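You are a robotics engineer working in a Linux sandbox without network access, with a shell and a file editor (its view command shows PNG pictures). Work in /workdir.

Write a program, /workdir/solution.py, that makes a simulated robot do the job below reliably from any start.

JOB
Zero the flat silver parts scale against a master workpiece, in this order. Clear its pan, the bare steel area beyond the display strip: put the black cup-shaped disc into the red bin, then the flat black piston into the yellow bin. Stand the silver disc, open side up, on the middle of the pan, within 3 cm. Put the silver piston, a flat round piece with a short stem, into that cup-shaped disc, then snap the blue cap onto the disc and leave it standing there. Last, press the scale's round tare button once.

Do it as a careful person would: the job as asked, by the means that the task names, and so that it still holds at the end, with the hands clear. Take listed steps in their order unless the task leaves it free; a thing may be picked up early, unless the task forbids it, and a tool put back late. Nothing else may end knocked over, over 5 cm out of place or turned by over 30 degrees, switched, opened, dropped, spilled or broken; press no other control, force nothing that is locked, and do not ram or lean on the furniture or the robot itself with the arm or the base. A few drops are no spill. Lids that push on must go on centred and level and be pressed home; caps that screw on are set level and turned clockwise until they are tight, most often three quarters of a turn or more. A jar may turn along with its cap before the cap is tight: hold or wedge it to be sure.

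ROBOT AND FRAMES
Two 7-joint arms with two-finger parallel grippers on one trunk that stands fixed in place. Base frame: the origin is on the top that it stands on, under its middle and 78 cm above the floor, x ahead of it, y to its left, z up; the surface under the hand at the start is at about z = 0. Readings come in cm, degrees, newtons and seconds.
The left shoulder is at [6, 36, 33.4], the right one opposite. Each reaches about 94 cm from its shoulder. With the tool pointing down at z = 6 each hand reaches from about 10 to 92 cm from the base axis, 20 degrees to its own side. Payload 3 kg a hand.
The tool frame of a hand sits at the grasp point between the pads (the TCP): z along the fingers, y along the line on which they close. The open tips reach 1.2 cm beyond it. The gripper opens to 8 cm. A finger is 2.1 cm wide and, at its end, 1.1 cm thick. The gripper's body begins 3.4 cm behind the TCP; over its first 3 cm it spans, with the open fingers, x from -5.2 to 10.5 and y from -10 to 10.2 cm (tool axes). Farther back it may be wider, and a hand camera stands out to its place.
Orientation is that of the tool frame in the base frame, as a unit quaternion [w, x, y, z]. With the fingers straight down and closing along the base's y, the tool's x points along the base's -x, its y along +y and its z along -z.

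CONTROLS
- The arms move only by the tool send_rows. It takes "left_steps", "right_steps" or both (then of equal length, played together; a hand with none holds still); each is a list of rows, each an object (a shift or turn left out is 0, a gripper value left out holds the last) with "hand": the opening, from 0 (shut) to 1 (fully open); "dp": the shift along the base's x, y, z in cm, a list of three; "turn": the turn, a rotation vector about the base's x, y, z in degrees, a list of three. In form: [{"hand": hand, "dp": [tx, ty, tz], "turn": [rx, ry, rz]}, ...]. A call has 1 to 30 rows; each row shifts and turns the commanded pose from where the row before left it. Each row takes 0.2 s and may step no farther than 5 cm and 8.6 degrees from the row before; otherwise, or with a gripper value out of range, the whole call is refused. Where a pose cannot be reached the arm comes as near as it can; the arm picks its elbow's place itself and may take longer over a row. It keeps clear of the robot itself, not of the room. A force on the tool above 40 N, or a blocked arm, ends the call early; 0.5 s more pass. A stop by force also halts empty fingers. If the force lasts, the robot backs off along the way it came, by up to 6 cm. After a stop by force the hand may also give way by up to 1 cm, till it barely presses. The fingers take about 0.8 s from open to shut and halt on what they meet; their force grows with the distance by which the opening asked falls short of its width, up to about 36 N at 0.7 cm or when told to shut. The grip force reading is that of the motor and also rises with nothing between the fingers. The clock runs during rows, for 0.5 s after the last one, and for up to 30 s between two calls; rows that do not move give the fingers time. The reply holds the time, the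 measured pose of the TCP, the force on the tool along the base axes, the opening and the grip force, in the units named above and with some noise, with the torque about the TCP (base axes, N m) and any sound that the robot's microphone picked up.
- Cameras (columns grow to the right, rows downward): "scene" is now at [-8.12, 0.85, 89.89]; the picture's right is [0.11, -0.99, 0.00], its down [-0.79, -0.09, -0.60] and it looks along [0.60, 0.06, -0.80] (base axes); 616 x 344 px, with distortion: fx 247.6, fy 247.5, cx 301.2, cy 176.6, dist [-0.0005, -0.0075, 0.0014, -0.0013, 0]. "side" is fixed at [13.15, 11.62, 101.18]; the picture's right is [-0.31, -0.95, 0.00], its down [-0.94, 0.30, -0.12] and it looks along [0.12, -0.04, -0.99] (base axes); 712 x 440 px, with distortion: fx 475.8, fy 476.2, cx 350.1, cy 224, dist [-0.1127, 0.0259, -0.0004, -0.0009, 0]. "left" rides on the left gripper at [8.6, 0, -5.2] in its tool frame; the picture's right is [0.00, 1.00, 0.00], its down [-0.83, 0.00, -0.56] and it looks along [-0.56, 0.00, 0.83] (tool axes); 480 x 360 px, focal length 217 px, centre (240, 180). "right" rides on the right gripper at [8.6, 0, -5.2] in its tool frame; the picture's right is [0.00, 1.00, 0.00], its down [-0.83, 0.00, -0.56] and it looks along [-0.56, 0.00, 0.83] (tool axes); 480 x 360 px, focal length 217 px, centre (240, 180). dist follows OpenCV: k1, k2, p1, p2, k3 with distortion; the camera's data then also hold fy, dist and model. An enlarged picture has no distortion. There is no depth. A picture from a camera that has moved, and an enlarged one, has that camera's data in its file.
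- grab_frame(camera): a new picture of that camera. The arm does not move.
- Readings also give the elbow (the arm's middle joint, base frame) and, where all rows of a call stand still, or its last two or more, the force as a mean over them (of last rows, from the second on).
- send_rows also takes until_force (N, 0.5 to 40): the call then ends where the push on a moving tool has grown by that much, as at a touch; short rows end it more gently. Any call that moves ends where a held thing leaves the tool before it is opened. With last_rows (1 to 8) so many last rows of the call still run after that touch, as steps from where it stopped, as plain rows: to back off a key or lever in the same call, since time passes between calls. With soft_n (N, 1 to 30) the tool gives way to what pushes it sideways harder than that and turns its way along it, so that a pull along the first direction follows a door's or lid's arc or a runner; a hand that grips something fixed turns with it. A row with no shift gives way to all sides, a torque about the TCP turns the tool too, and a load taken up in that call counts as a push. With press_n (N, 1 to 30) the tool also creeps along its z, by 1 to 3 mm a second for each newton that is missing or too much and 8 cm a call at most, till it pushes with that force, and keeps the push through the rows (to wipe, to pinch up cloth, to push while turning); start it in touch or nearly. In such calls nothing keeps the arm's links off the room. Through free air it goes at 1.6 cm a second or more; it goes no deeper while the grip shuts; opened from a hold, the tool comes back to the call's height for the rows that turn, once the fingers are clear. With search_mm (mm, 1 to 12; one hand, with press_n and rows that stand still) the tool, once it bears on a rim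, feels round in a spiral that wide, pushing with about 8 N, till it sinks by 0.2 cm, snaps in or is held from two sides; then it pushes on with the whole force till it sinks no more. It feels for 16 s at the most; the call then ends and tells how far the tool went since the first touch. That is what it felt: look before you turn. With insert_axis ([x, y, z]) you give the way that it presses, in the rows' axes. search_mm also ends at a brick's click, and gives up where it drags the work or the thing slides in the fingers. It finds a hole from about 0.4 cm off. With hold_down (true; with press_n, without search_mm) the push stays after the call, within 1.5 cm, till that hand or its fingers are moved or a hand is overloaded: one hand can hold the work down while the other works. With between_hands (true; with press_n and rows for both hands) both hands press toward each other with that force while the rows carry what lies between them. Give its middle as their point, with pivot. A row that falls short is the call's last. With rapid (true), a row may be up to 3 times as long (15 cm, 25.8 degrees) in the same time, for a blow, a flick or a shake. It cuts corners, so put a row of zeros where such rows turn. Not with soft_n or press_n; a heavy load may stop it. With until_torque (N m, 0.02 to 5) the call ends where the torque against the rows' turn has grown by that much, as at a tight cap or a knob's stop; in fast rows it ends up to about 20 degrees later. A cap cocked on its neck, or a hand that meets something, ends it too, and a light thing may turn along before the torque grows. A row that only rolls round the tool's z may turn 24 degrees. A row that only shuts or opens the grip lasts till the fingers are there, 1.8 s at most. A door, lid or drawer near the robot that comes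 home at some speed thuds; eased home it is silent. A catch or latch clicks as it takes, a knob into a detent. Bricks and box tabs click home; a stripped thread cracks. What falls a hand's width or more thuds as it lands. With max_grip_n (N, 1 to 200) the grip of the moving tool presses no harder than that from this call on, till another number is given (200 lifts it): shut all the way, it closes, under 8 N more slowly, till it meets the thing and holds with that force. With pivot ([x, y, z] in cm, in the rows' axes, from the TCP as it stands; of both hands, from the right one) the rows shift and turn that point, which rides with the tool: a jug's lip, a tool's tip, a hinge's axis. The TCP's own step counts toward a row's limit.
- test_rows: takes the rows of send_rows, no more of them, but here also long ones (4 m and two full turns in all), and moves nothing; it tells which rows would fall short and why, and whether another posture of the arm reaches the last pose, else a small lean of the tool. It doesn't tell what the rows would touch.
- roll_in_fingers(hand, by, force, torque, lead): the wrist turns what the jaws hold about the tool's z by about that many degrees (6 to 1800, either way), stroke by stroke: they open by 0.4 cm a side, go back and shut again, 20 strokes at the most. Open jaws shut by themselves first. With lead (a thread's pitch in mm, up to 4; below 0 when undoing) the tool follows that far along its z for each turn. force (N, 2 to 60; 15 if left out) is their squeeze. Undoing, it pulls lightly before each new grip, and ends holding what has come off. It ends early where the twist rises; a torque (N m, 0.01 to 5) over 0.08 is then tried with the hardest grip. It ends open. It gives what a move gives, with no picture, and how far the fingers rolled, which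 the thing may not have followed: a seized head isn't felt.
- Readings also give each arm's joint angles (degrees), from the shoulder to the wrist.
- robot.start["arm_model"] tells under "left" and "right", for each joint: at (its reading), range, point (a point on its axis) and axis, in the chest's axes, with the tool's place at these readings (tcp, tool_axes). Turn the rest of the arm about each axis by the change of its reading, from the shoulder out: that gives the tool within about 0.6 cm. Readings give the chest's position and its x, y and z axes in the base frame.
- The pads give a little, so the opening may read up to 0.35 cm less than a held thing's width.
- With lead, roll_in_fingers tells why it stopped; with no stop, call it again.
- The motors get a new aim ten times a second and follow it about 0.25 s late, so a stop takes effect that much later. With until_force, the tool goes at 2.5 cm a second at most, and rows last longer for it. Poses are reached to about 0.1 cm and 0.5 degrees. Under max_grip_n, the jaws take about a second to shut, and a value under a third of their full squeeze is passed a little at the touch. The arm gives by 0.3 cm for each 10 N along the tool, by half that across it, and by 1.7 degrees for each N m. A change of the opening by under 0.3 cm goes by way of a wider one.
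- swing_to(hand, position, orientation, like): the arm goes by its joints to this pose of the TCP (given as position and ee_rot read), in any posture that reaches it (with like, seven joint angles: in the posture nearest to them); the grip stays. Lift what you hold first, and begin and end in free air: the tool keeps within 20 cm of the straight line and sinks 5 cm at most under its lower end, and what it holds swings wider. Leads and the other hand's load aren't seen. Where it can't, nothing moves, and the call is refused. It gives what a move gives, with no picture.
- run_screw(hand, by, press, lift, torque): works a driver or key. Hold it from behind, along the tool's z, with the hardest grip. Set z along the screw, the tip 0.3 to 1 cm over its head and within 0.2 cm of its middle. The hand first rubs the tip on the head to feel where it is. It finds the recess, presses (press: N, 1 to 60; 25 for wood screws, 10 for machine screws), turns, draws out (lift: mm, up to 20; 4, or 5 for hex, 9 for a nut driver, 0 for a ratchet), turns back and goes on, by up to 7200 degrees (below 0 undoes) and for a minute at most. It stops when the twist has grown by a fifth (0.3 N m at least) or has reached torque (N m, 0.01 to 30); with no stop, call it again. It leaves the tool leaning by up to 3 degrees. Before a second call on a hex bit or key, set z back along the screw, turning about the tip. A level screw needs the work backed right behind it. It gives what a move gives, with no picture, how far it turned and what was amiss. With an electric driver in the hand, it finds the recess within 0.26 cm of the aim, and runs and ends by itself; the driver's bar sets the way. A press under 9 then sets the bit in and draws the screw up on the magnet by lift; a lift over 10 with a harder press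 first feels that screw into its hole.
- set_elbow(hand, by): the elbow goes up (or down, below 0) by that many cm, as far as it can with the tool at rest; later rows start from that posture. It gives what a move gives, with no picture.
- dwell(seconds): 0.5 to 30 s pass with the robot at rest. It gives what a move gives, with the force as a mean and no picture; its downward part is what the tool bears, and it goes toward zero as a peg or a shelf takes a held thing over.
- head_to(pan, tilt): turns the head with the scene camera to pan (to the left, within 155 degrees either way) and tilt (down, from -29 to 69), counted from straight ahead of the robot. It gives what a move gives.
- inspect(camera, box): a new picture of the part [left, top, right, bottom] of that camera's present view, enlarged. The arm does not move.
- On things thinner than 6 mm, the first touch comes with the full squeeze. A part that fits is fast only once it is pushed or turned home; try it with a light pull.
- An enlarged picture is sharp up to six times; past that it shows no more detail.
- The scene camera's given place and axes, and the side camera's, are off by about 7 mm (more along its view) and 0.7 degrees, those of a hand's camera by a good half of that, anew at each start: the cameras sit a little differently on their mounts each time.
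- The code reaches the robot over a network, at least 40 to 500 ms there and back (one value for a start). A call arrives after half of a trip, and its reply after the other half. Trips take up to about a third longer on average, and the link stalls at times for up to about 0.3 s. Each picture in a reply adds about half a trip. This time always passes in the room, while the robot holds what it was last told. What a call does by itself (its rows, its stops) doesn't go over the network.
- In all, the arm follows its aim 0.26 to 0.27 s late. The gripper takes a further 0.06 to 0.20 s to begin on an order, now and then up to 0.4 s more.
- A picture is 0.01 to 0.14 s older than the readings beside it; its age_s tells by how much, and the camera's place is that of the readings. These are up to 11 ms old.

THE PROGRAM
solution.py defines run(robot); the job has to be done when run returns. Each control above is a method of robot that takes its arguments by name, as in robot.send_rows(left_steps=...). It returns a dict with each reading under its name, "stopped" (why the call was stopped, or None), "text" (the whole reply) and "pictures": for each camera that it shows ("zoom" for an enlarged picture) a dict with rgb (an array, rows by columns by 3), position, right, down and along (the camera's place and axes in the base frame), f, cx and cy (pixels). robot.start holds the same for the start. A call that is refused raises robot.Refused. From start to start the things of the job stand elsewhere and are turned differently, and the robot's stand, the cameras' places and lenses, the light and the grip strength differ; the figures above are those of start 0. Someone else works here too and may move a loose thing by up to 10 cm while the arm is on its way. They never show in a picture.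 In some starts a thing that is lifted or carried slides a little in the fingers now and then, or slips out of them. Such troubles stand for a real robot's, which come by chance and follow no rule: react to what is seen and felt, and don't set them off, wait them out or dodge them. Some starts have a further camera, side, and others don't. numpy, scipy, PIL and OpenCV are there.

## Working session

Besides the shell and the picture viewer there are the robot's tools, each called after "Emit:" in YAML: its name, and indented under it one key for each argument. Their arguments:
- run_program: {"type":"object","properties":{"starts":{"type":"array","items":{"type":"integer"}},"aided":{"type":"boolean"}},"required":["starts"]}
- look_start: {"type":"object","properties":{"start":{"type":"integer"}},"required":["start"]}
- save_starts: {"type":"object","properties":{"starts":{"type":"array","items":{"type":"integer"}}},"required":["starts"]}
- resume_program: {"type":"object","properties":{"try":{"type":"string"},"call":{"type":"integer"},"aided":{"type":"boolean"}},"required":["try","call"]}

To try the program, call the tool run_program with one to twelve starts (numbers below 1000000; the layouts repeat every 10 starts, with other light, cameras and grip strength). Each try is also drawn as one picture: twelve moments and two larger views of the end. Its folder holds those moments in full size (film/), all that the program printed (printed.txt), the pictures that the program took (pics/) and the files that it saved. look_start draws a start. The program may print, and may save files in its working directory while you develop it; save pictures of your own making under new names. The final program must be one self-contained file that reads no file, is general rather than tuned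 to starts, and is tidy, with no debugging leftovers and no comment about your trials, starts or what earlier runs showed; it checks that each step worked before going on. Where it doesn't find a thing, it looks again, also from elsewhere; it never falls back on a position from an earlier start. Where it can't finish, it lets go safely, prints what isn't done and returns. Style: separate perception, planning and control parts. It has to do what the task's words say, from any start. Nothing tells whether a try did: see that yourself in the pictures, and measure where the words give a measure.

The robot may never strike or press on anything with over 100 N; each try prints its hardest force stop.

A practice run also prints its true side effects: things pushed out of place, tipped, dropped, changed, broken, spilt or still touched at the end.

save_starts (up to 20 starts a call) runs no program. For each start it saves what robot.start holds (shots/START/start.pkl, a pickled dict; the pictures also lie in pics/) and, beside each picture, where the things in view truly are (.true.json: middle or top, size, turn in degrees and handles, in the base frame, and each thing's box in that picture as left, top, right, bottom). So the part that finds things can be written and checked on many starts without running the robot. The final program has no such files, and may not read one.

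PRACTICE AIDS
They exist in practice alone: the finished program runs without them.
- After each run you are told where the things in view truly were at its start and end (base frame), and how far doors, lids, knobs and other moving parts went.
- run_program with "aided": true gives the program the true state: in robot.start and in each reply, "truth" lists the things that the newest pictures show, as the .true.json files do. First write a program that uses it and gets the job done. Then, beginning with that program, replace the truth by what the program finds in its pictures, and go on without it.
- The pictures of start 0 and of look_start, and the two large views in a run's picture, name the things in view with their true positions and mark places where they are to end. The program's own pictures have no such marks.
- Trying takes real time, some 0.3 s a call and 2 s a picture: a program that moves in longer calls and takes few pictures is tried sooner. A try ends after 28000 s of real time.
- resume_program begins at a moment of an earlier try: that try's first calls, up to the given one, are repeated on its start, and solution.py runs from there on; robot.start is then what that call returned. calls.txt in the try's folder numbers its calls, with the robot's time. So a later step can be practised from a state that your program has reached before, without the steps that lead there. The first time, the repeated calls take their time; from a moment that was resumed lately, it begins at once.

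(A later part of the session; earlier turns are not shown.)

Emit:
run_program:
  starts: [99,100,101,102,103,104,105,106,107,108,109,110]

```text
start 99: the program ran to its end; ended at 409 s after 207 calls; force stops 0; side effects: none; picture: runs/049_start99/film.png
truly, at the start (base frame, cm): disc middle [30.7, -10.6, 2.9], turned 72.0 degrees; rejects bin middle [32.4, 23.5, 2.5], turned 101.0 degrees; piston middle [29.7, -3.0, 2.6], turned 47.0 degrees; pistons bin middle [37.8, -38.9, 2.5], turned -180.0 degrees; disc middle [29.2, 9.7, 1.3], turned -141.0 degrees; parts scale pan top [28.3, -7.9, 1.8], turned -90.0 degrees; piston middle [44.6, 0.3, 0.8], turned -21.0 degrees; parts scale tare button middle [20.3, -13.1, 1.9], slid to -0.0 (shut 0.0, open 0.2); disc middle [51.4, 6.1, 16.1], turned 0.0 degrees; pallet plate middle [54.5, -0.2, 13.0], turned 0.0 degrees; emergency stop middle [44.0, 34.9, 8.1], slid to 0.0 (shut 0.0, open 0.8); cap middle [37.0, -19.9, 0.4], turned 0.0 degrees; conveyor stop button middle [38.2, 34.9, 6.0], slid to -0.0 (shut 0.0, open 0.4); conveyor start button middle [38.2, 38.8, 6.0], slid to -0.0 (shut 0.0, open 0.4); belt speed dial middle [39.1, 43.5, 6.4], turned to 0.0 degrees (shut -45.0, open 45.0); main switch middle [44.6, 50.3, 6.4], turned to 90.0 degrees (shut 0.0, open 90.0)
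truly, at the end (base frame, cm): disc middle [32.0, 23.7, 1.4], turned 52.0 degrees; rejects bin middle [32.4, 23.5, 2.5], turned 101.0 degrees; piston middle [39.9, -38.8, 1.1], turned -6.0 degrees; pistons bin middle [37.8, -38.9, 2.5], turned -180.0 degrees; disc middle [29.2, -8.1, 3.1], turned -140.0 degrees; parts scale pan top [28.3, -7.9, 1.8], turned -90.0 degrees; piston middle [29.2, -8.2, 3.1], turned -50.0 degrees; parts scale tare button middle [20.3, -13.1, 1.9], slid to -0.0 (shut 0.0, open 0.2); pallet gate middle [42.1, 60.0, 13.5], slid to 0.0 (shut 0.0, open 2.4); press lever middle [38.5, 85.5, 32.0], turned to -0.0 degrees (shut 0.0, open 90.0); destination switch middle [39.3, 50.3, 6.4], turned to -45.0 degrees (shut -45.0, open 45.0); main switch middle [44.6, 50.3, 6.4], turned to 90.0 degrees (shut 0.0, open 90.0); belt speed dial middle [39.1, 43.5, 6.4], turned to 0.0 degrees (shut -45.0, open 45.0); press ram middle [35.0, 90.0, 19.5], slid to 0.0 (shut 0.0, open 6.6); conveyor start button middle [38.2, 38.8, 6.0], slid to -0.0 (shut 0.0, open 0.4); emergency stop middle [44.0, 34.9, 8.1], slid to 0.0 (shut 0.0, open 0.8)
truly, parts that move: parts scale tare button slides from 0 (shut) to 2 (open) mm: -0 at the start, -0 to -0 on the way, -0 at the end; emergency stop slides from 0 (shut) to 8 (open) mm: 0 at the start, 0 to 0 on the way, 0 at the end; conveyor stop button slides from 0 (shut) to 4 (open) mm: -0 at the start, -0 to -0 on the way, -0 at the end; conveyor start button slides from 0 (shut) to 4 (open) mm: -0 at the start, -0 to -0 on the way, -0 at the end; belt speed dial turns from -45 (shut) to 45 (open) degrees: 0 at the start, 0 to 0 on the way, 0 at the end; main switch turns from 0 (shut) to 90 (open) degrees: 90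 at the start, 90 to 90 on the way, 90 at the end; pallet gate slides from 0 (shut) to 24 (open) mm: 0 at the start, 0 to 0 on the way, 0 at the end; destination switch turns from -45 (shut) to 45 (open) degrees: -45 at the start, -45 to -45 on the way, -45 at the end
Done.

start 100: the program ran to its end; ended at 387 s after 173 calls; force stops 0; side effects: none; picture: runs/049_start100/film.png
truly, at the start (base frame, cm): disc middle [30.8, 6.7, 2.9], turned -151.0 degrees; rejects bin middle [39.5, 31.0, 2.5], turned -84.0 degrees; piston middle [36.3, 13.3, 2.6], turned -117.0 degrees; pistons bin middle [49.5, -13.6, 2.5], turned 88.0 degrees; disc middle [25.3, 22.3, 1.3], turned 169.0 degrees; parts scale pan top [33.3, 10.2, 1.8], turned -90.0 degrees; piston middle [48.0, 10.4, 0.8], turned -123.0 degrees; parts scale tare button middle [25.3, 5.0, 1.9], slid to -0.0 (shut 0.0, open 0.2); emergency stop middle [49.0, 44.9, 8.1], slid to 0.0 (shut 0.0, open 0.8); pallet plate middle [59.5, 9.8, 13.0], turned 0.0 degrees; conveyor stop button middle [43.2, 44.9, 6.0], slid to -0.0 (shut 0.0, open 0.4); conveyor start button middle [43.2, 48.8, 6.0], slid to -0.0 (shut 0.0, open 0.4); belt speed dial middle [44.1, 53.5, 6.4], turned to 0.0 degrees (shut -45.0, open 45.0); pallet gate middle [47.1, 70.0, 13.5], slid to 0.0 (shut 0.0, open 2.4); main switch middle [49.6, 60.3, 6.4], turned to 90.0 degrees (shut 0.0, open 90.0); destination switch middle [44.3, 60.3, 6.4], turned to -45.0 degrees (shut -45.0, open 45.0)
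truly, at the end (base frame, cm): disc middle [39.8, 31.1, 1.4], turned 179.0 degrees; rejects bin middle [39.5, 31.0, 2.5], turned -84.0 degrees; piston middle [49.6, -13.5, 1.1], turned -146.0 degrees; pistons bin middle [49.5, -13.6, 2.5], turned 88.0 degrees; disc middle [34.0, 10.6, 3.1], turned 172.0 degrees; parts scale pan top [33.3, 10.2, 1.8], turned -90.0 degrees; piston middle [34.0, 10.6, 3.1], turned -127.0 degrees; parts scale tare button middle [25.3, 5.0, 1.9], slid to -0.0 (shut 0.0, open 0.2); pallet gate middle [47.1, 70.0, 13.5], slid to 0.0 (shut 0.0, open 2.4); belt speed dial middle [44.1, 53.5, 6.4], turned to 0.0 degrees (shut -45.0, open 45.0); destination switch middle [44.3, 60.3, 6.4], turned to -45.0 degrees (shut -45.0, open 45.0); conveyor start button middle [43.2, 48.8, 6.0], slid to -0.0 (shut 0.0, open 0.4); main switch middle [49.6, 60.3, 6.4], turned to 90.0 degrees (shut 0.0, open 90.0); emergency stop middle [49.0, 44.9, 8.1], slid to 0.0 (shut 0.0, open 0.8); conveyor stop button middle [43.2, 44.9, 6.0], slid to -0.0 (shut 0.0, open 0.4); disc tray middle [26.5, 60.0, 0.8], turned 0.0 degrees
truly, parts that move: parts scale tare button slides from 0 (shut) to 2 (open) mm: -0 at the start, -0 to -0 on the way, -0 at the end; emergency stop slides from 0 (shut) to 8 (open) mm: 0 at the start, 0 to 0 on the way, 0 at the end; conveyor stop button slides from 0 (shut) to 4 (open) mm: -0 at the start, -0 to -0 on the way, -0 at the end; conveyor start button slides from 0 (shut) to 4 (open) mm: -0 at the start, -0 to -0 on the way, -0 at the end; belt speed dial turns from -45 (shut) to 45 (open) degrees: 0 at the start, 0 to 0 on the way, 0 at the end; pallet gate slides from 0 (shut) to 24 (open) mm: 0 at the start, 0 to 0 on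 the way, 0 at the end; main switch turns from 0 (shut) to 90 (open) degrees: 90 at the start, 90 to 90 on the way, 90 at the end; destination switch turns from -45 (shut) to 45 (open) degrees: -45 at the start, -45 to -45 on the way, -45 at the end
Done.

start 101: the program ran to its end; ended at 443 s after 227 calls; force stops 0; side effects: none; picture: runs/049_start101/film.png
truly, at the start (base frame, cm): disc middle [26.0, -6.3, 2.9], turned 133.0 degrees; rejects bin middle [30.3, 30.7, 2.5], turned 11.0 degrees; piston middle [30.8, 4.4, 2.6], turned 67.0 degrees; pistons bin middle [35.9, -24.0, 2.5], turned -4.0 degrees; disc middle [24.5, 16.5, 1.3], turned -167.0 degrees; parts scale pan top [28.3, -0.5, 1.8], turned -90.0 degrees; piston middle [39.4, 4.1, 0.8], turned -43.0 degrees; parts scale tare button middle [20.3, -5.7, 1.9], slid to -0.0 (shut 0.0, open 0.2); disc middle [51.4, 16.1, 16.1], turned 0.0 degrees; emergency stop middle [44.0, 44.9, 8.1], slid to 0.0 (shut 0.0, open 0.8); pallet plate middle [54.5, 9.8, 13.0], turned 0.0 degrees; conveyor stop button middle [38.2, 44.9, 6.0], slid to -0.0 (shut 0.0, open 0.4); belt speed dial middle [39.1, 53.5, 6.4], turned to 0.0 degrees (shut -45.0, open 45.0); main switch middle [44.6, 60.3, 6.4], turned to 90.0 degrees (shut 0.0, open 90.0); destination switch middle [39.3, 60.3, 6.4], turned to -45.0 degrees (shut -45.0, open 45.0); cap middle [37.0, -12.5, 0.4], turned 0.0 degrees
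truly, at the end (base frame, cm): disc middle [29.9, 30.8, 1.4], turned 152.0 degrees; rejects bin middle [30.3, 30.7, 2.5], turned 12.0 degrees; piston middle [35.8, -23.5, 1.1], turned 40.0 degrees; pistons bin middle [35.9, -24.0, 2.5], turned -4.0 degrees; disc middle [28.7, -0.8, 3.1], turned -163.0 degrees; parts scale pan top [28.3, -0.5, 1.8], turned -90.0 degrees; piston middle [28.7, -0.8, 3.1], turned -42.0 degrees; parts scale tare button middle [20.3, -5.7, 1.9], slid to -0.0 (shut 0.0, open 0.2); pallet gate middle [42.1, 70.0, 13.5], slid to 0.0 (shut 0.0, open 2.4); belt speed dial middle [39.1, 53.5, 6.4], turned to 0.0 degrees (shut -45.0, open 45.0); destination switch middle [39.3, 60.3, 6.4], turned to -45.0 degrees (shut -45.0, open 45.0); main switch middle [44.6, 60.3, 6.4], turned to 90.0 degrees (shut 0.0, open 90.0); emergency stop middle [44.0, 44.9, 8.1], slid to 0.0 (shut 0.0, open 0.8); conveyor stop button middle [38.2, 44.9, 6.0], slid to -0.0 (shut 0.0, open 0.4); press lever middle [38.5, 95.5, 32.0], turned to -0.0 degrees (shut 0.0, open 90.0); disc tray middle [21.5, 60.0, 0.8], turned 0.0 degrees
truly, parts that move: parts scale tare button slides from 0 (shut) to 2 (open) mm: -0 at the start, -0 to -0 on the way, -0 at the end; emergency stop slides from 0 (shut) to 8 (open) mm: 0 at the start, 0 to 0 on the way, 0 at the end; conveyor stop button slides from 0 (shut) to 4 (open) mm: -0 at the start, -0 to -0 on the way, -0 at the end; belt speed dial turns from -45 (shut) to 45 (open) degrees: 0 at the start, 0 to 0 on the way, 0 at the end; main switch turns from 0 (shut) to 90 (open) degrees: 90 at the start, 90 to 90 on the way, 90 at the end; destination switch turns from -45 (shut) to 45 (open) degrees: -45 at the start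, -45 to -45 on the way, -45 at the end; conveyor start button slides from 0 (shut) to 4 (open) mm: -0 at the start, -0 to -0 on the way, -0 at the end; pallet gate slides from 0 (shut) to 24 (open) mm: 0 at the start, 0 to 0 on the way, 0 at the end
Setback: the black disc was no longer under the fingers.
Done.

start 102: the program ran to its end; ended at 349 s after 198 calls; force stops 0; side effects: none; picture: runs/049_start102/film.png
truly, at the start (base frame, cm): disc middle [26.4, -9.1, 2.9], turned 82.0 degrees; rejects bin middle [28.5, 18.9, 2.5], turned -75.0 degrees; piston middle [24.3, -2.6, 2.6], turned -93.0 degrees; pistons bin middle [39.5, -29.2, 2.5], turned 172.0 degrees; disc middle [15.5, 9.5, 1.3], turned 166.0 degrees; parts scale pan top [23.3, -4.8, 1.8], turned -90.0 degrees; piston middle [35.5, -1.4, 0.8], turned -10.0 degrees; parts scale tare button middle [15.3, -10.0, 1.9], slid to -0.0 (shut 0.0, open 0.2); disc middle [46.4, 11.1, 16.1], turned 0.0 degrees; pallet plate middle [49.5, 4.8, 13.0], turned 0.0 degrees; emergency stop middle [39.0, 39.9, 8.1], slid to 0.0 (shut 0.0, open 0.8)
truly, at the end (base frame, cm): disc middle [28.6, 18.2, 1.4], turned 52.0 degrees; rejects bin middle [28.5, 18.9, 2.5], turned -75.0 degrees; piston middle [41.8, -29.4, 1.1], turned -116.0 degrees; pistons bin middle [39.5, -29.1, 2.5], turned 172.0 degrees; disc middle [23.6, -5.0, 3.1], turned 162.0 degrees; parts scale pan top [23.3, -4.8, 1.8], turned -90.0 degrees; piston middle [23.6, -5.0, 3.1], turned 41.0 degrees; parts scale tare button middle [15.3, -10.0, 1.9], slid to -0.0 (shut 0.0, open 0.2); pallet gate middle [37.1, 65.0, 13.5], slid to 0.0 (shut 0.0, open 2.4); destination switch middle [34.3, 55.3, 6.4], turned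 to -45.0 degrees (shut -45.0, open 45.0); main switch middle [39.6, 55.3, 6.4], turned to 90.0 degrees (shut 0.0, open 90.0); belt speed dial middle [34.1, 48.5, 6.4], turned to 0.0 degrees (shut -45.0, open 45.0); emergency stop middle [39.0, 39.9, 8.1], slid to 0.0 (shut 0.0, open 0.8); conveyor start button middle [33.2, 43.8, 6.0], slid to -0.0 (shut 0.0, open 0.4); conveyor stop button middle [33.2, 39.9, 6.0], slid to -0.0 (shut 0.0, open 0.4); press ram middle [30.0, 95.0, 19.5], slid to 0.0 (shut 0.0, open 6.6)
truly, parts that move: parts scale tare button slides from 0 (shut) to 2 (open) mm: -0 at the start, -0 to -0 on the way, -0 at the end; emergency stop slides from 0 (shut) to 8 (open) mm: 0 at the start, 0 to 0 on the way, 0 at the end; pallet gate slides from 0 (shut) to 24 (open) mm: 0 at the start, 0 to 0 on the way, 0 at the end; destination switch turns from -45 (shut) to 45 (open) degrees: -45 at the start, -45 to -45 on the way, -45 at the end; main switch turns from 0 (shut) to 90 (open) degrees: 90 at the start, 90 to 90 on the way, 90 at the end; belt speed dial turns from -45 (shut) to 45 (open) degrees: 0 at the start, 0 to 0 on the way, 0 at the end; conveyor start button slides from 0 (shut) to 4 (open) mm: -0 at the start, -0 to -0 on the way, -0 at the end; conveyor stop button slides from 0 (shut) to 4 (open) mm: -0 at the start, -0 to -0 on the way, -0 at the end
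Done.

start 103: the program ran to its end; ended at 313 s after 172 calls; force stops 1, the hardest at 40 N; side effects: none; picture: runs/049_start103/film.png
truly, at the start (base frame, cm): disc middle [25.1, 2.6, 2.9], turned -81.0 degrees; rejects bin middle [26.4, 27.0, 2.5], turned -171.0 degrees; piston middle [23.5, 10.1, 2.6], turned 99.0 degrees; pistons bin middle [40.6, -28.5, 2.5], turned 78.0 degrees; disc middle [17.5, 17.0, 1.3], turned 0.0 degrees; parts scale pan top [20.8, 6.1, 1.8], turned -90.0 degrees; piston middle [36.9, 4.2, 0.8], turned -70.0 degrees; parts scale tare button middle [12.8, 0.9, 1.9], slid to -0.0 (shut 0.0, open 0.2); emergency stop middle [39.0, 44.9, 8.1], slid to 0.0 (shut 0.0, open 0.8); disc middle [46.4, 16.1, 16.1], turned 0.0 degrees; conveyor stop button middle [33.2, 44.9, 6.0], slid to -0.0 (shut 0.0, open 0.4); conveyor start button middle [33.2, 48.8, 6.0], slid to -0.0 (shut 0.0, open 0.4); belt speed dial middle [34.1, 53.5, 6.4], turned to 0.0 degrees (shut -45.0, open 45.0); main switch middle [39.6, 60.3, 6.4], turned to 90.0 degrees (shut 0.0, open 90.0); pallet plate middle [49.5, 9.8, 13.0], turned 0.0 degrees; destination switch middle [34.3, 60.3, 6.4], turned to -45.0 degrees (shut -45.0, open 45.0)
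truly, at the end (base frame, cm): disc middle [26.5, 26.6, 1.4], turned -60.0 degrees; rejects bin middle [26.4, 27.0, 2.5], turned -171.0 degrees; piston middle [40.4, -29.1, 1.1], turned 40.0 degrees; pistons bin middle [40.6, -28.5, 2.5], turned 77.0 degrees; disc middle [21.3, 6.5, 3.1], turned -4.0 degrees; parts scale pan top [20.8, 6.1, 1.8], turned -90.0 degrees; piston middle [21.3, 6.5, 3.1], turned -64.0 degrees; parts scale tare button middle [12.8, 0.9, 1.9], slid to -0.0 (shut 0.0, open 0.2); pallet gate middle [37.1, 70.0, 13.5], slid to 0.0 (shut 0.0, open 2.4); destination switch middle [34.3, 60.3, 6.4], turned to -45.0 degrees (shut -45.0, open 45.0); belt speed dial middle [34.1, 53.5, 6.4], turned to 0.0 degrees (shut -45.0, open 45.0); main switch middle [39.6, 60.3, 6.4], turned to 90.0 degrees (shut 0.0, open 90.0); emergency stop middle [39.0, 44.9, 8.1], slid to 0.0 (shut 0.0, open 0.8); conveyor start button middle [33.2, 48.8, 6.0], slid to -0.0 (shut 0.0, open 0.4); conveyor stop button middle [33.2, 44.9, 6.0], slid to -0.0 (shut 0.0, open 0.4); press lever middle [33.5, 95.5, 32.0], turned to -0.0 degrees (shut 0.0, open 90.0)
truly, parts that move: parts scale tare button slides from 0 (shut) to 2 (open) mm: -0 at the start, -0 to 1.8 on the way, -0 at the end; emergency stop slides from 0 (shut) to 8 (open) mm: 0 at the start, 0 to 0 on the way, 0 at the end; conveyor stop button slides from 0 (shut) to 4 (open) mm: -0 at the start, -0 to -0 on the way, -0 at the end; conveyor start button slides from 0 (shut) to 4 (open) mm: -0 at the start, -0 to -0 on the way, -0 at the end; belt speed dial turns from -45 (shut) to 45 (open) degrees: 0 at the start, 0 to 0 on the way, 0 at the end; main switch turns from 0 (shut) to 90 (open) degrees: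 90 at the start, 90 to 90 on the way, 90 at the end; destination switch turns from -45 (shut) to 45 (open) degrees: -45 at the start, -45 to -45 on the way, -45 at the end; pallet gate slides from 0 (shut) to 24 (open) mm: 0 at the start, 0 to 0 on the way, 0 at the end
Done.

start 104: the program ran to its end; ended at 326 s after 170 calls; force stops 0; side effects: none; picture: runs/049_start104/film.png
truly, at the start (base frame, cm): disc middle [21.8, 0.5, 2.9], turned -160.0 degrees; rejects bin middle [32.3, 23.0, 2.5], turned -165.0 degrees; piston middle [18.1, 7.2, 2.6], turned 32.0 degrees; pistons bin middle [38.4, -29.0, 2.5], turned -23.0 degrees; disc middle [16.5, 18.2, 1.3], turned -55.0 degrees; parts scale pan top [23.3, 5.5, 1.8], turned -90.0 degrees; piston middle [35.9, 7.1, 0.8], turned -166.0 degrees; parts scale tare button middle [15.3, 0.3, 1.9], slid to -0.0 (shut 0.0, open 0.2); pallet plate middle [49.5, 4.8, 13.0], turned 0.0 degrees; emergency stop middle [39.0, 39.9, 8.1], slid to 0.0 (shut 0.0, open 0.8); disc middle [46.4, 11.1, 16.1], turned 0.0 degrees; main switch middle [39.6, 55.3, 6.4], turned to 90.0 degrees (shut 0.0, open 90.0); belt speed dial middle [34.1, 48.5, 6.4], turned to 0.0 degrees (shut -45.0, open 45.0); conveyor start button middle [33.2, 43.8, 6.0], slid to -0.0 (shut 0.0, open 0.4); conveyor stop button middle [33.2, 39.9, 6.0], slid to -0.0 (shut 0.0, open 0.4); destination switch middle [34.3, 55.3, 6.4], turned to -45.0 degrees (shut -45.0, open 45.0)
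truly, at the end (base frame, cm): disc middle [32.2, 23.1, 1.4], turned -142.0 degrees; rejects bin middle [32.3, 23.0, 2.5], turned -165.0 degrees; piston middle [37.1, -28.6, 1.1], turned -1.0 degrees; pistons bin middle [38.4, -29.0, 2.5], turned -23.0 degrees; disc middle [23.7, 6.2, 3.1], turned -59.0 degrees; parts scale pan top [23.3, 5.5, 1.8], turned -90.0 degrees; piston middle [23.7, 6.2, 3.1], turned -158.0 degrees; parts scale tare button middle [15.3, 0.3, 1.9], slid to -0.0 (shut 0.0, open 0.2); pallet gate middle [37.1, 65.0, 13.5], slid to 0.0 (shut 0.0, open 2.4); press lever middle [33.5, 90.5, 32.0], turned to -0.0 degrees (shut 0.0, open 90.0); destination switch middle [34.3, 55.3, 6.4], turned to -45.0 degrees (shut -45.0, open 45.0); main switch middle [39.6, 55.3, 6.4], turned to 90.0 degrees (shut 0.0, open 90.0); belt speed dial middle [34.1, 48.5, 6.4], turned to 0.0 degrees (shut -45.0, open 45.0); emergency stop middle [39.0, 39.9, 8.1], slid to 0.0 (shut 0.0, open 0.8); conveyor start button middle [33.2, 43.8, 6.0], slid to -0.0 (shut 0.0, open 0.4); conveyor stop button middle [33.2, 39.9, 6.0], slid to -0.0 (shut 0.0, open 0.4)
truly, parts that move: parts scale tare button slides from 0 (shut) to 2 (open) mm: -0 at the start, -0 to -0 on the way, -0 at the end; emergency stop slides from 0 (shut) to 8 (open) mm: 0 at the start, 0 to 0 on the way, 0 at the end; main switch turns from 0 (shut) to 90 (open) degrees: 90 at the start, 90 to 90 on the way, 90 at the end; belt speed dial turns from -45 (shut) to 45 (open) degrees: 0 at the start, 0 to 0 on the way, 0 at the end; conveyor start button slides from 0 (shut) to 4 (open) mm: -0 at the start, -0 to -0 on the way, -0 at the end; conveyor stop button slides from 0 (shut) to 4 (open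) mm: -0 at the start, -0 to -0 on the way, -0 at the end; destination switch turns from -45 (shut) to 45 (open) degrees: -45 at the start, -45 to -45 on the way, -45 at the end; pallet gate slides from 0 (shut) to 24 (open) mm: 0 at the start, 0 to 0 on the way, 0 at the end
Setback: the black disc slipped out of the fingers.
Done.

start 105: the program ran to its end; ended at 410 s after 210 calls; force stops 0; side effects: none; picture: runs/049_start105/film.png
truly, at the start (base frame, cm): disc middle [31.8, -8.2, 2.9], turned 38.0 degrees; rejects bin middle [29.0, 24.2, 2.5], turned -152.0 degrees; piston middle [26.2, 0.4, 2.6], turned -75.0 degrees; pistons bin middle [37.3, -34.8, 2.5], turned -7.0 degrees; disc middle [13.9, 10.1, 1.3], turned 53.0 degrees; parts scale pan top [28.3, -2.8, 1.8], turned -90.0 degrees; piston middle [39.3, 8.5, 0.8], turned 19.0 degrees; parts scale tare button middle [20.3, -8.0, 1.9], slid to -0.0 (shut 0.0, open 0.2); disc middle [51.4, 11.1, 16.1], turned 0.0 degrees; pallet plate middle [54.5, 4.8, 13.0], turned 0.0 degrees; cap middle [37.0, -14.9, 0.4], turned 0.0 degrees; emergency stop middle [44.0, 39.9, 8.1], slid to 0.0 (shut 0.0, open 0.8); conveyor stop button middle [38.2, 39.9, 6.0], slid to -0.0 (shut 0.0, open 0.4); parts scale middle [26.5, -2.8, 0.9], turned -90.0 degrees; conveyor start button middle [38.2, 43.8, 6.0], slid to -0.0 (shut 0.0, open 0.4); belt speed dial middle [39.1, 48.5, 6.4], turned to 0.0 degrees (shut -45.0, open 45.0)
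truly, at the end (base frame, cm): disc middle [29.3, 23.7, 1.4], turned 87.0 degrees; rejects bin middle [29.0, 24.2, 2.5], turned -152.0 degrees; piston middle [37.4, -34.9, 1.1], turned -75.0 degrees; pistons bin middle [37.3, -34.8, 2.5], turned -7.0 degrees; disc middle [28.7, -3.0, 3.1], turned 51.0 degrees; parts scale pan top [28.3, -2.8, 1.8], turned -90.0 degrees; piston middle [28.8, -3.0, 3.1], turned 22.0 degrees; parts scale tare button middle [20.3, -8.0, 1.9], slid to -0.0 (shut 0.0, open 0.2); pallet gate middle [42.1, 65.0, 13.5], slid to 0.0 (shut 0.0, open 2.4); destination switch middle [39.3, 55.3, 6.4], turned to -45.0 degrees (shut -45.0, open 45.0); belt speed dial middle [39.1, 48.5, 6.4], turned to 0.0 degrees (shut -45.0, open 45.0); main switch middle [44.6, 55.3, 6.4], turned to 90.0 degrees (shut 0.0, open 90.0); conveyor start button middle [38.2, 43.8, 6.0], slid to -0.0 (shut 0.0, open 0.4); emergency stop middle [44.0, 39.9, 8.1], slid to 0.0 (shut 0.0, open 0.8); conveyor stop button middle [38.2, 39.9, 6.0], slid to -0.0 (shut 0.0, open 0.4); disc tray middle [21.5, 55.0, 0.8], turned 0.0 degrees
truly, parts that move: parts scale tare button slides from 0 (shut) to 2 (open) mm: -0 at the start, -0 to -0 on the way, -0 at the end; emergency stop slides from 0 (shut) to 8 (open) mm: 0 at the start, 0 to 0 on the way, 0 at the end; conveyor stop button slides from 0 (shut) to 4 (open) mm: -0 at the start, -0 to -0 on the way, -0 at the end; conveyor start button slides from 0 (shut) to 4 (open) mm: -0 at the start, -0 to -0 on the way, -0 at the end; belt speed dial turns from -45 (shut) to 45 (open) degrees: 0 at the start, 0 to 0 on the way, 0 at the end; pallet gate slides from 0 (shut) to 24 (open) mm: 0 at the start, 0 to 0 on the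 way, 0 at the end; destination switch turns from -45 (shut) to 45 (open) degrees: -45 at the start, -45 to -45 on the way, -45 at the end; main switch turns from 0 (shut) to 90 (open) degrees: 90 at the start, 90 to 90 on the way, 90 at the end
Done.

start 106: the program ran to its end; ended at 338 s after 176 calls; force stops 0; side effects: none; picture: runs/049_start106/film.png
truly, at the start (base frame, cm): disc middle [26.9, 1.2, 2.9], turned -35.0 degrees; rejects bin middle [38.2, 29.2, 2.5], turned -23.0 degrees; piston middle [35.4, 6.0, 2.6], turned 106.0 degrees; pistons bin middle [41.5, -18.4, 2.5], turned 107.0 degrees; disc middle [19.7, 17.7, 1.3], turned -88.0 degrees; parts scale pan top [31.8, 6.1, 1.8], turned -90.0 degrees; piston middle [40.5, 10.0, 0.8], turned 0.0 degrees; parts scale tare button middle [23.8, 0.9, 1.9], slid to -0.0 (shut 0.0, open 0.2); emergency stop middle [39.0, 44.9, 8.1], slid to 0.0 (shut 0.0, open 0.8); disc middle [46.4, 16.1, 16.1], turned 0.0 degrees; conveyor stop button middle [33.2, 44.9, 6.0], slid to -0.0 (shut 0.0, open 0.4); conveyor start button middle [33.2, 48.8, 6.0], slid to -0.0 (shut 0.0, open 0.4); pallet plate middle [49.5, 9.8, 13.0], turned 0.0 degrees; belt speed dial middle [34.1, 53.5, 6.4], turned to 0.0 degrees (shut -45.0, open 45.0); main switch middle [39.6, 60.3, 6.4], turned to 90.0 degrees (shut 0.0, open 90.0); destination switch middle [34.3, 60.3, 6.4], turned to -45.0 degrees (shut -45.0, open 45.0)
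truly, at the end (base frame, cm): disc middle [37.8, 29.3, 1.4], turned -114.0 degrees; rejects bin middle [38.2, 29.2, 2.5], turned -23.0 degrees; piston middle [41.9, -17.5, 1.1], turned 107.0 degrees; pistons bin middle [41.5, -18.4, 2.5], turned 107.0 degrees; disc middle [32.0, 6.4, 3.1], turned -81.0 degrees; parts scale pan top [31.8, 6.1, 1.8], turned -90.0 degrees; piston middle [32.1, 6.4, 3.1], turned 0.0 degrees; parts scale tare button middle [23.7, 0.9, 1.9], slid to -0.0 (shut 0.0, open 0.2); pallet gate middle [37.1, 70.0, 13.5], slid to 0.0 (shut 0.0, open 2.4); destination switch middle [34.3, 60.3, 6.4], turned to -45.0 degrees (shut -45.0, open 45.0); belt speed dial middle [34.1, 53.5, 6.4], turned to 0.0 degrees (shut -45.0, open 45.0); main switch middle [39.6, 60.3, 6.4], turned to 90.0 degrees (shut 0.0, open 90.0); emergency stop middle [39.0, 44.9, 8.1], slid to 0.0 (shut 0.0, open 0.8); conveyor start button middle [33.2, 48.8, 6.0], slid to -0.0 (shut 0.0, open 0.4); conveyor stop button middle [33.2, 44.9, 6.0], slid to -0.0 (shut 0.0, open 0.4)
truly, parts that move: parts scale tare button slides from 0 (shut) to 2 (open) mm: -0 at the start, -0 to -0 on the way, -0 at the end; emergency stop slides from 0 (shut) to 8 (open) mm: 0 at the start, 0 to 0 on the way, 0 at the end; conveyor stop button slides from 0 (shut) to 4 (open) mm: -0 at the start, -0 to -0 on the way, -0 at the end; conveyor start button slides from 0 (shut) to 4 (open) mm: -0 at the start, -0 to -0 on the way, -0 at the end; belt speed dial turns from -45 (shut) to 45 (open) degrees: 0 at the start, 0 to 0 on the way, 0 at the end; main switch turns from 0 (shut) to 90 (open) degrees: 90 at the start, 90 to 90 on the way, 90 at the end; destination switch turns from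 -45 (shut) to 45 (open) degrees: -45 at the start, -45 to -45 on the way, -45 at the end; pallet gate slides from 0 (shut) to 24 (open) mm: 0 at the start, 0 to 0 on the way, 0 at the end
Done.

start 107: the program ran to its end; ended at 349 s after 185 calls; force stops 0; side effects: none; picture: runs/049_start107/film.png
truly, at the start (base frame, cm): disc middle [40.8, 1.3, 2.9], turned -11.0 degrees; rejects bin middle [38.3, 28.0, 2.5], turned 21.0 degrees; piston middle [37.0, 6.8, 2.6], turned -168.0 degrees; pistons bin middle [47.9, -24.4, 2.5], turned 166.0 degrees; disc middle [34.9, 14.4, 1.3], turned 76.0 degrees; parts scale pan top [36.7, 1.1, 1.8], turned -90.0 degrees; piston middle [47.3, 9.6, 0.8], turned 2.0 degrees; parts scale tare button middle [28.7, -4.1, 1.9], slid to -0.0 (shut 0.0, open 0.2); disc middle [56.4, 11.1, 16.1], turned 0.0 degrees; pallet plate middle [59.5, 4.8, 13.0], turned 0.0 degrees; emergency stop middle [49.0, 39.9, 8.1], slid to 0.0 (shut 0.0, open 0.8); conveyor stop button middle [43.2, 39.9, 6.0], slid to -0.0 (shut 0.0, open 0.4); conveyor start button middle [43.2, 43.8, 6.0], slid to -0.0 (shut 0.0, open 0.4); belt speed dial middle [44.1, 48.5, 6.4], turned to 0.0 degrees (shut -45.0, open 45.0); main switch middle [49.6, 55.3, 6.4], turned to 90.0 degrees (shut 0.0, open 90.0); destination switch middle [44.3, 55.3, 6.4], turned to -45.0 degrees (shut -45.0, open 45.0)
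truly, at the end (base frame, cm): disc middle [37.7, 27.8, 1.4], turned 9.0 degrees; rejects bin middle [38.2, 28.0, 2.5], turned 21.0 degrees; piston middle [47.7, -24.2, 1.1], turned -170.0 degrees; pistons bin middle [47.9, -24.4, 2.5], turned 166.0 degrees; disc middle [36.9, 0.8, 3.1], turned 70.0 degrees; parts scale pan top [36.7, 1.1, 1.8], turned -90.0 degrees; piston middle [37.0, 0.9, 3.1], turned 3.0 degrees; parts scale tare button middle [28.7, -4.1, 1.9], slid to -0.0 (shut 0.0, open 0.2); pallet gate middle [47.1, 65.0, 13.5], slid to 0.0 (shut 0.0, open 2.4); destination switch middle [44.3, 55.3, 6.4], turned to -45.0 degrees (shut -45.0, open 45.0); belt speed dial middle [44.1, 48.5, 6.4], turned to 0.0 degrees (shut -45.0, open 45.0); main switch middle [49.6, 55.3, 6.4], turned to 90.0 degrees (shut 0.0, open 90.0); conveyor start button middle [43.2, 43.8, 6.0], slid to -0.0 (shut 0.0, open 0.4); emergency stop middle [49.0, 39.9, 8.1], slid to 0.0 (shut 0.0, open 0.8); conveyor stop button middle [43.2, 39.9, 6.0], slid to -0.0 (shut 0.0, open 0.4); disc tray middle [26.5, 55.0, 0.8], turned 0.0 degrees
truly, parts that move: parts scale tare button slides from 0 (shut) to 2 (open) mm: -0 at the start, -0 to -0 on the way, -0 at the end; emergency stop slides from 0 (shut) to 8 (open) mm: 0 at the start, 0 to 0 on the way, 0 at the end; conveyor stop button slides from 0 (shut) to 4 (open) mm: -0 at the start, -0 to -0 on the way, -0 at the end; conveyor start button slides from 0 (shut) to 4 (open) mm: -0 at the start, -0 to -0 on the way, -0 at the end; belt speed dial turns from -45 (shut) to 45 (open) degrees: 0 at the start, 0 to 0 on the way, 0 at the end; main switch turns from 0 (shut) to 90 (open) degrees: 90 at the start, 90 to 90 on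 the way, 90 at the end; destination switch turns from -45 (shut) to 45 (open) degrees: -45 at the start, -45 to -45 on the way, -45 at the end; pallet gate slides from 0 (shut) to 24 (open) mm: 0 at the start, 0 to 0 on the way, 0 at the end
Done.

start 108: the program ran to its end; ended at 472 s after 249 calls; force stops 0; side effects: none; picture: runs/049_start108/film.png
truly, at the start (base frame, cm): disc middle [22.1, -13.1, 2.9], turned 97.0 degrees; rejects bin middle [23.7, 18.7, 2.5], turned -157.0 degrees; piston middle [23.3, -4.4, 2.6], turned 0.0 degrees; pistons bin middle [27.2, -35.9, 2.5], turned -140.0 degrees; disc middle [14.9, 6.4, 1.3], turned 97.0 degrees; parts scale pan top [23.3, -7.9, 1.8], turned -90.0 degrees; piston middle [39.8, 0.6, 0.8], turned 28.0 degrees; parts scale tare button middle [15.3, -13.1, 1.9], slid to -0.0 (shut 0.0, open 0.2); disc middle [46.4, 11.1, 16.1], turned 0.0 degrees; pallet plate middle [49.5, 4.8, 13.0], turned 0.0 degrees; emergency stop middle [39.0, 39.9, 8.1], slid to 0.0 (shut 0.0, open 0.8); cap middle [32.0, -20.0, 0.4], turned 0.0 degrees; conveyor stop button middle [33.2, 39.9, 6.0], slid to -0.0 (shut 0.0, open 0.4)
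truly, at the end (base frame, cm): disc middle [24.0, 18.1, 1.4], turned 137.0 degrees; rejects bin middle [23.7, 18.7, 2.5], turned -157.0 degrees; piston middle [29.0, -34.1, 1.1], turned -15.0 degrees; pistons bin middle [27.1, -35.9, 2.5], turned -140.0 degrees; disc middle [23.7, -7.4, 3.1], turned 96.0 degrees; parts scale pan top [23.3, -7.9, 1.8], turned -90.0 degrees; piston middle [23.7, -7.4, 3.1], turned 16.0 degrees; parts scale tare button middle [15.3, -13.1, 1.9], slid to -0.0 (shut 0.0, open 0.2); pallet gate middle [37.1, 65.0, 13.5], slid to 0.0 (shut 0.0, open 2.4); destination switch middle [34.3, 55.3, 6.4], turned to -45.0 degrees (shut -45.0, open 45.0); main switch middle [39.6, 55.3, 6.4], turned to 90.0 degrees (shut 0.0, open 90.0); belt speed dial middle [34.1, 48.5, 6.4], turned to 0.0 degrees (shut -45.0, open 45.0); emergency stop middle [39.0, 39.9, 8.1], slid to 0.0 (shut 0.0, open 0.8); conveyor start button middle [33.2, 43.8, 6.0], slid to -0.0 (shut 0.0, open 0.4); conveyor stop button middle [33.2, 39.9, 6.0], slid to -0.0 (shut 0.0, open 0.4); disc tray middle [16.5, 55.0, 0.8], turned 0.0 degrees
truly, parts that move: parts scale tare button slides from 0 (shut) to 2 (open) mm: -0 at the start, -0 to -0 on the way, -0 at the end; emergency stop slides from 0 (shut) to 8 (open) mm: 0 at the start, 0 to 0 on the way, 0 at the end; conveyor stop button slides from 0 (shut) to 4 (open) mm: -0 at the start, -0 to -0 on the way, -0 at the end; pallet gate slides from 0 (shut) to 24 (open) mm: 0 at the start, 0 to 0 on the way, 0 at the end; destination switch turns from -45 (shut) to 45 (open) degrees: -45 at the start, -45 to -45 on the way, -45 at the end; main switch turns from 0 (shut) to 90 (open) degrees: 90 at the start, 90 to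 90 on the way, 90 at the end; belt speed dial turns from -45 (shut) to 45 (open) degrees: 0 at the start, 0 to 0 on the way, 0 at the end; conveyor start button slides from 0 (shut) to 4 (open) mm: -0 at the start, -0 to -0 on the way, -0 at the end
Done.

start 109: the program ran to its end; ended at 376 s after 207 calls; force stops 0; side effects: none; picture: runs/049_start109/film.png
truly, at the start (base frame, cm): disc middle [30.7, -10.6, 2.9], turned 72.0 degrees; rejects bin middle [32.4, 23.5, 2.5], turned 101.0 degrees; piston middle [29.7, -3.0, 2.6], turned 47.0 degrees; pistons bin middle [37.8, -38.9, 2.5], turned -180.0 degrees; disc middle [29.2, 9.7, 1.3], turned -141.0 degrees; parts scale pan top [28.3, -7.9, 1.8], turned -90.0 degrees; piston middle [44.6, 0.3, 0.8], turned -21.0 degrees; parts scale tare button middle [20.3, -13.1, 1.9], slid to -0.0 (shut 0.0, open 0.2); disc middle [51.4, 6.1, 16.1], turned 0.0 degrees; pallet plate middle [54.5, -0.2, 13.0], turned 0.0 degrees; cap middle [37.0, -19.9, 0.4], turned 0.0 degrees; emergency stop middle [44.0, 34.9, 8.1], slid to 0.0 (shut 0.0, open 0.8); conveyor stop button middle [38.2, 34.9, 6.0], slid to -0.0 (shut 0.0, open 0.4); parts scale middle [26.5, -7.9, 0.9], turned -90.0 degrees; conveyor start button middle [38.2, 38.8, 6.0], slid to -0.0 (shut 0.0, open 0.4)
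truly, at the end (base frame, cm): disc middle [32.0, 23.1, 1.4], turned 52.0 degrees; rejects bin middle [32.4, 23.5, 2.5], turned 101.0 degrees; piston middle [39.8, -38.7, 1.1], turned -3.0 degrees; pistons bin middle [37.8, -38.9, 2.5], turned -179.0 degrees; disc middle [29.1, -8.3, 3.1], turned -144.0 degrees; parts scale pan top [28.3, -7.9, 1.8], turned -90.0 degrees; piston middle [29.1, -8.3, 3.1], turned -60.0 degrees; parts scale tare button middle [20.3, -13.1, 1.9], slid to -0.0 (shut 0.0, open 0.2); pallet gate middle [42.1, 60.0, 13.5], slid to 0.0 (shut 0.0, open 2.4); press lever middle [38.5, 85.5, 32.0], turned to -0.0 degrees (shut 0.0, open 90.0); destination switch middle [39.3, 50.3, 6.4], turned to -45.0 degrees (shut -45.0, open 45.0); main switch middle [44.6, 50.3, 6.4], turned to 90.0 degrees (shut 0.0, open 90.0); belt speed dial middle [39.1, 43.5, 6.4], turned to 0.0 degrees (shut -45.0, open 45.0); press ram middle [35.0, 90.0, 19.5], slid to 0.0 (shut 0.0, open 6.6); conveyor start button middle [38.2, 38.8, 6.0], slid to -0.0 (shut 0.0, open 0.4); emergency stop middle [44.0, 34.9, 8.1], slid to 0.0 (shut 0.0, open 0.8)
truly, parts that move: parts scale tare button slides from 0 (shut) to 2 (open) mm: -0 at the start, -0 to -0 on the way, -0 at the end; emergency stop slides from 0 (shut) to 8 (open) mm: 0 at the start, 0 to 0 on the way, 0 at the end; conveyor stop button slides from 0 (shut) to 4 (open) mm: -0 at the start, -0 to -0 on the way, -0 at the end; conveyor start button slides from 0 (shut) to 4 (open) mm: -0 at the start, -0 to -0 on the way, -0 at the end; pallet gate slides from 0 (shut) to 24 (open) mm: 0 at the start, 0 to 0 on the way, 0 at the end; press lever turns from 0 (shut) to 90 (open) degrees: -0 at the start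, -0 to -0 on the way, -0 at the end; destination switch turns from -45 (shut) to 45 (open) degrees: -45 at the start, -45 to -45 on the way, -45 at the end; main switch turns from 0 (shut) to 90 (open) degrees: 90 at the start, 90 to 90 on the way, 90 at the end
Done.

start 110: the program ran to its end; ended at 364 s after 195 calls; force stops 0; side effects: none; picture: runs/049_start110/film.png
truly, at the start (base frame, cm): disc middle [30.8, 6.7, 2.9], turned -151.0 degrees; rejects bin middle [39.5, 31.0, 2.5], turned -84.0 degrees; piston middle [36.3, 13.3, 2.6], turned -117.0 degrees; pistons bin middle [49.5, -13.6, 2.5], turned 88.0 degrees; disc middle [25.3, 22.3, 1.3], turned 169.0 degrees; parts scale pan top [33.3, 10.2, 1.8], turned -90.0 degrees; piston middle [48.0, 10.4, 0.8], turned -123.0 degrees; parts scale tare button middle [25.3, 5.0, 1.9], slid to -0.0 (shut 0.0, open 0.2); pallet plate middle [59.5, 9.8, 13.0], turned 0.0 degrees; emergency stop middle [49.0, 44.9, 8.1], slid to 0.0 (shut 0.0, open 0.8); conveyor stop button middle [43.2, 44.9, 6.0], slid to -0.0 (shut 0.0, open 0.4); disc middle [56.4, 16.1, 16.1], turned 0.0 degrees; conveyor start button middle [43.2, 48.8, 6.0], slid to -0.0 (shut 0.0, open 0.4); belt speed dial middle [44.1, 53.5, 6.4], turned to 0.0 degrees (shut -45.0, open 45.0); cap middle [42.0, -1.8, 0.4], turned 0.0 degrees; destination switch middle [44.3, 60.3, 6.4], turned to -45.0 degrees (shut -45.0, open 45.0)
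truly, at the end (base frame, cm): disc middle [39.8, 30.8, 1.4], turned 178.0 degrees; rejects bin middle [39.5, 31.0, 2.5], turned -84.0 degrees; piston middle [49.5, -13.5, 1.1], turned -119.0 degrees; pistons bin middle [49.5, -13.6, 2.5], turned 88.0 degrees; disc middle [33.5, 10.5, 3.1], turned 170.0 degrees; parts scale pan top [33.3, 10.2, 1.8], turned -90.0 degrees; piston middle [33.6, 10.4, 3.1], turned -130.0 degrees; parts scale tare button middle [25.3, 5.0, 1.9], slid to -0.0 (shut 0.0, open 0.2); pallet gate middle [47.1, 70.0, 13.5], slid to 0.0 (shut 0.0, open 2.4); belt speed dial middle [44.1, 53.5, 6.4], turned to 0.0 degrees (shut -45.0, open 45.0); destination switch middle [44.3, 60.3, 6.4], turned to -45.0 degrees (shut -45.0, open 45.0); conveyor start button middle [43.2, 48.8, 6.0], slid to -0.0 (shut 0.0, open 0.4); main switch middle [49.6, 60.3, 6.4], turned to 90.0 degrees (shut 0.0, open 90.0); emergency stop middle [49.0, 44.9, 8.1], slid to 0.0 (shut 0.0, open 0.8); conveyor stop button middle [43.2, 44.9, 6.0], slid to -0.0 (shut 0.0, open 0.4); disc tray middle [26.5, 60.0, 0.8], turned 0.0 degrees
truly, parts that move: parts scale tare button slides from 0 (shut) to 2 (open) mm: -0 at the start, -0 to -0 on the way, -0 at the end; emergency stop slides from 0 (shut) to 8 (open) mm: 0 at the start, 0 to 0 on the way, 0 at the end; conveyor stop button slides from 0 (shut) to 4 (open) mm: -0 at the start, -0 to -0 on the way, -0 at the end; conveyor start button slides from 0 (shut) to 4 (open) mm: -0 at the start, -0 to -0 on the way, -0 at the end; belt speed dial turns from -45 (shut) to 45 (open) degrees: 0 at the start, 0 to 0 on the way, 0 at the end; destination switch turns from -45 (shut) to 45 (open) degrees: -45 at the start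, -45 to -45 on the way, -45 at the end; pallet gate slides from 0 (shut) to 24 (open) mm: 0 at the start, 0 to 0 on the way, 0 at the end; main switch turns from 0 (shut) to 90 (open) degrees: 90 at the start, 90 to 90 on the way, 90 at the end
Setback: the black piston slipped out of the fingers.
Done.
```

```bash
cd /workdir; tail -32 runs/049_start103/log.txt | cut -c1-260; tail -22 runs/049_start103/calls.txt | cut -c1-240; for d in runs/049_*; do echo $d $(grep -h "^tare" $d/log.txt); done
```

```text
J right [35, 21, 32, 140, -21, 34, 15] [21.0, 5.8, 6.7]
J right [38, 21, 27, 144, -29, 19, 21] [21.4, 6.5, 5.5]
entry blue cap -10 [ 0.22  0.4  -0.35] None
J right [39, 21, 26, 144, -30, 19, 22] [21.4, 6.5, 5.5]
J right [34, 16, 32, 146, -23, 22, 16] [21.4, 6.4, 8.5]
J right [29, 6, 40, 147, -8, 29, 6] [21.4, 6.6, 13.8]
on disc blue cap [-0.13 -0.02 -0.33] 0.3 0.68
J right [29, 6, 40, 147, -8, 29, 6] [21.4, 6.6, 13.8]
J right [30, 8, 39, 147, -11, 28, 8] [21.3, 6.5, 12.9]
J right [30, 8, 39, 147, -11, 28, 8] [21.2, 6.5, 12.9]
J right [37, 20, 28, 145, -27, 20, 20] [21.2, 6.6, 6.5]
J right [38, 21, 27, 144, -28, 20, 21] [21.2, 6.5, 5.9]
pressed 16 [-0.07  0.01 -0.02] [-0.2, -1.3, 1.3] ['heard: snap']
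J right [33, 15, 33, 146, -22, 23, 16] [21.3, 6.5, 8.9]
J right [34, 15, 33, 146, -22, 23, 16] [21.3, 6.5, 8.9]
J right [29, 6, 40, 147, -8, 28, 6] [21.2, 6.6, 13.8]
on disc blue cap [ 0.04  0.06 -0.37] 0.2 0.67
J right [29, 6, 40, 147, -8, 28, 6] [21.2, 6.6, 13.8]
J right [33, 2, 46, 160, -6, 18, -96] [12.9, 1.0, 10.1]
sight tare button [12.85  1.05  1.8 ] -> [12.87  0.94  1.79] 0.7
J right [33, 2, 46, 160, -6, 18, -96] [12.9, 1.0, 10.1]
J right [46, 16, 25, 156, -39, 11, -72] [12.8, 0.9, 4.4]
J right [48, 17, 22, 156, -41, 10, -70] [12.9, 0.8, 3.9]
J right [50, 19, 20, 155, -44, 9, -68] [12.9, 1.0, 3.1]
TEXT stopped in row 20 (right hand): the force on the tool passed its limit at 40 N (the readings are from after the stop); the commanded pose is now the measured one ['heard: click'] [12.87  0.97  3.08] 0.0
tare stopped in row 20 (right hand): the force on the tool passed its limit at 40 N (the readings are from after the stop); the commanded pose is now the measured one ['heard: click'] [-0.01  0.03 -0.17]
J right [40, 13, 32, 158, -31, 13, -78] [12.8, 0.9, 6.2]
J right [40, 13, 32, 158, -31, 13, -78] [12.8, 0.9, 6.2]
J right [21, 3, 59, 151, -6, 28, -95] [12.9, 6.3, 13.8]
scale (19.0,6.0,0) 0.38 0.37
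J right [-23, -32, 30, 149, 18, 60, -64] [43.7, -29.8, 31.0]
J right [-56, -40, 15, 141, 10, 78, -26] [34.1, -56.9, 42.0]
151 270.5 s send_rows
152 272.2 s send_rows
153 272.4 s test_rows
154 275.1 s send_rows
155 275.3 s inspect
156 277.4 s send_rows
157 277.6 s test_rows
158 283.7 s send_rows
159 283.9 s inspect
160 286.4 s send_rows
161 288.5 s send_rows
162 289.8 s send_rows
163 294.4 s send_rows
164 296.1 s send_rows
165 297.7 s send_rows
166 297.9 s test_rows
167 301.6 s send_rows
168 301.7 s grab_frame
169 302.1 s inspect
170 302.4 s test_rows
171 309.4 s send_rows
172 313.1 s send_rows
runs/049_start100 tare None ['heard: click'] [-0. 0.12 0.41]
runs/049_start101 tare None ['heard: click'] [-0.03 -0.01 0.43]
runs/049_start102 tare None ['heard: click'] [ 0.06 -0.02 0.32]
runs/049_start103 tare stopped in row 20 (right hand): the force on the tool passed its limit at 40 N (the readings are from after the stop); the commanded pose is now the measured one ['heard: click'] [-0.01 0.03 -0.17]
runs/049_start104 tare None ['heard: click'] [0.11 0.03 0.44]
runs/049_start105 tare None ['heard: click'] [0.02 0.16 0.32]
runs/049_start106 tare None ['heard: click'] [ 0.01 -0.06 0.43]
runs/049_start107 tare None ['heard: click'] [-0.15 0.11 0.33]
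runs/049_start108 tare None ['heard: click'] [ 0.08 -0.05 0.52]
runs/049_start109 tare None ['heard: click'] [0.01 0.13 0.43]
runs/049_start110 tare None ['heard: click'] [ 0. -0.04 0.48]
runs/049_start99 tare None ['heard: click'] [0.01 0.11 0.33]
```

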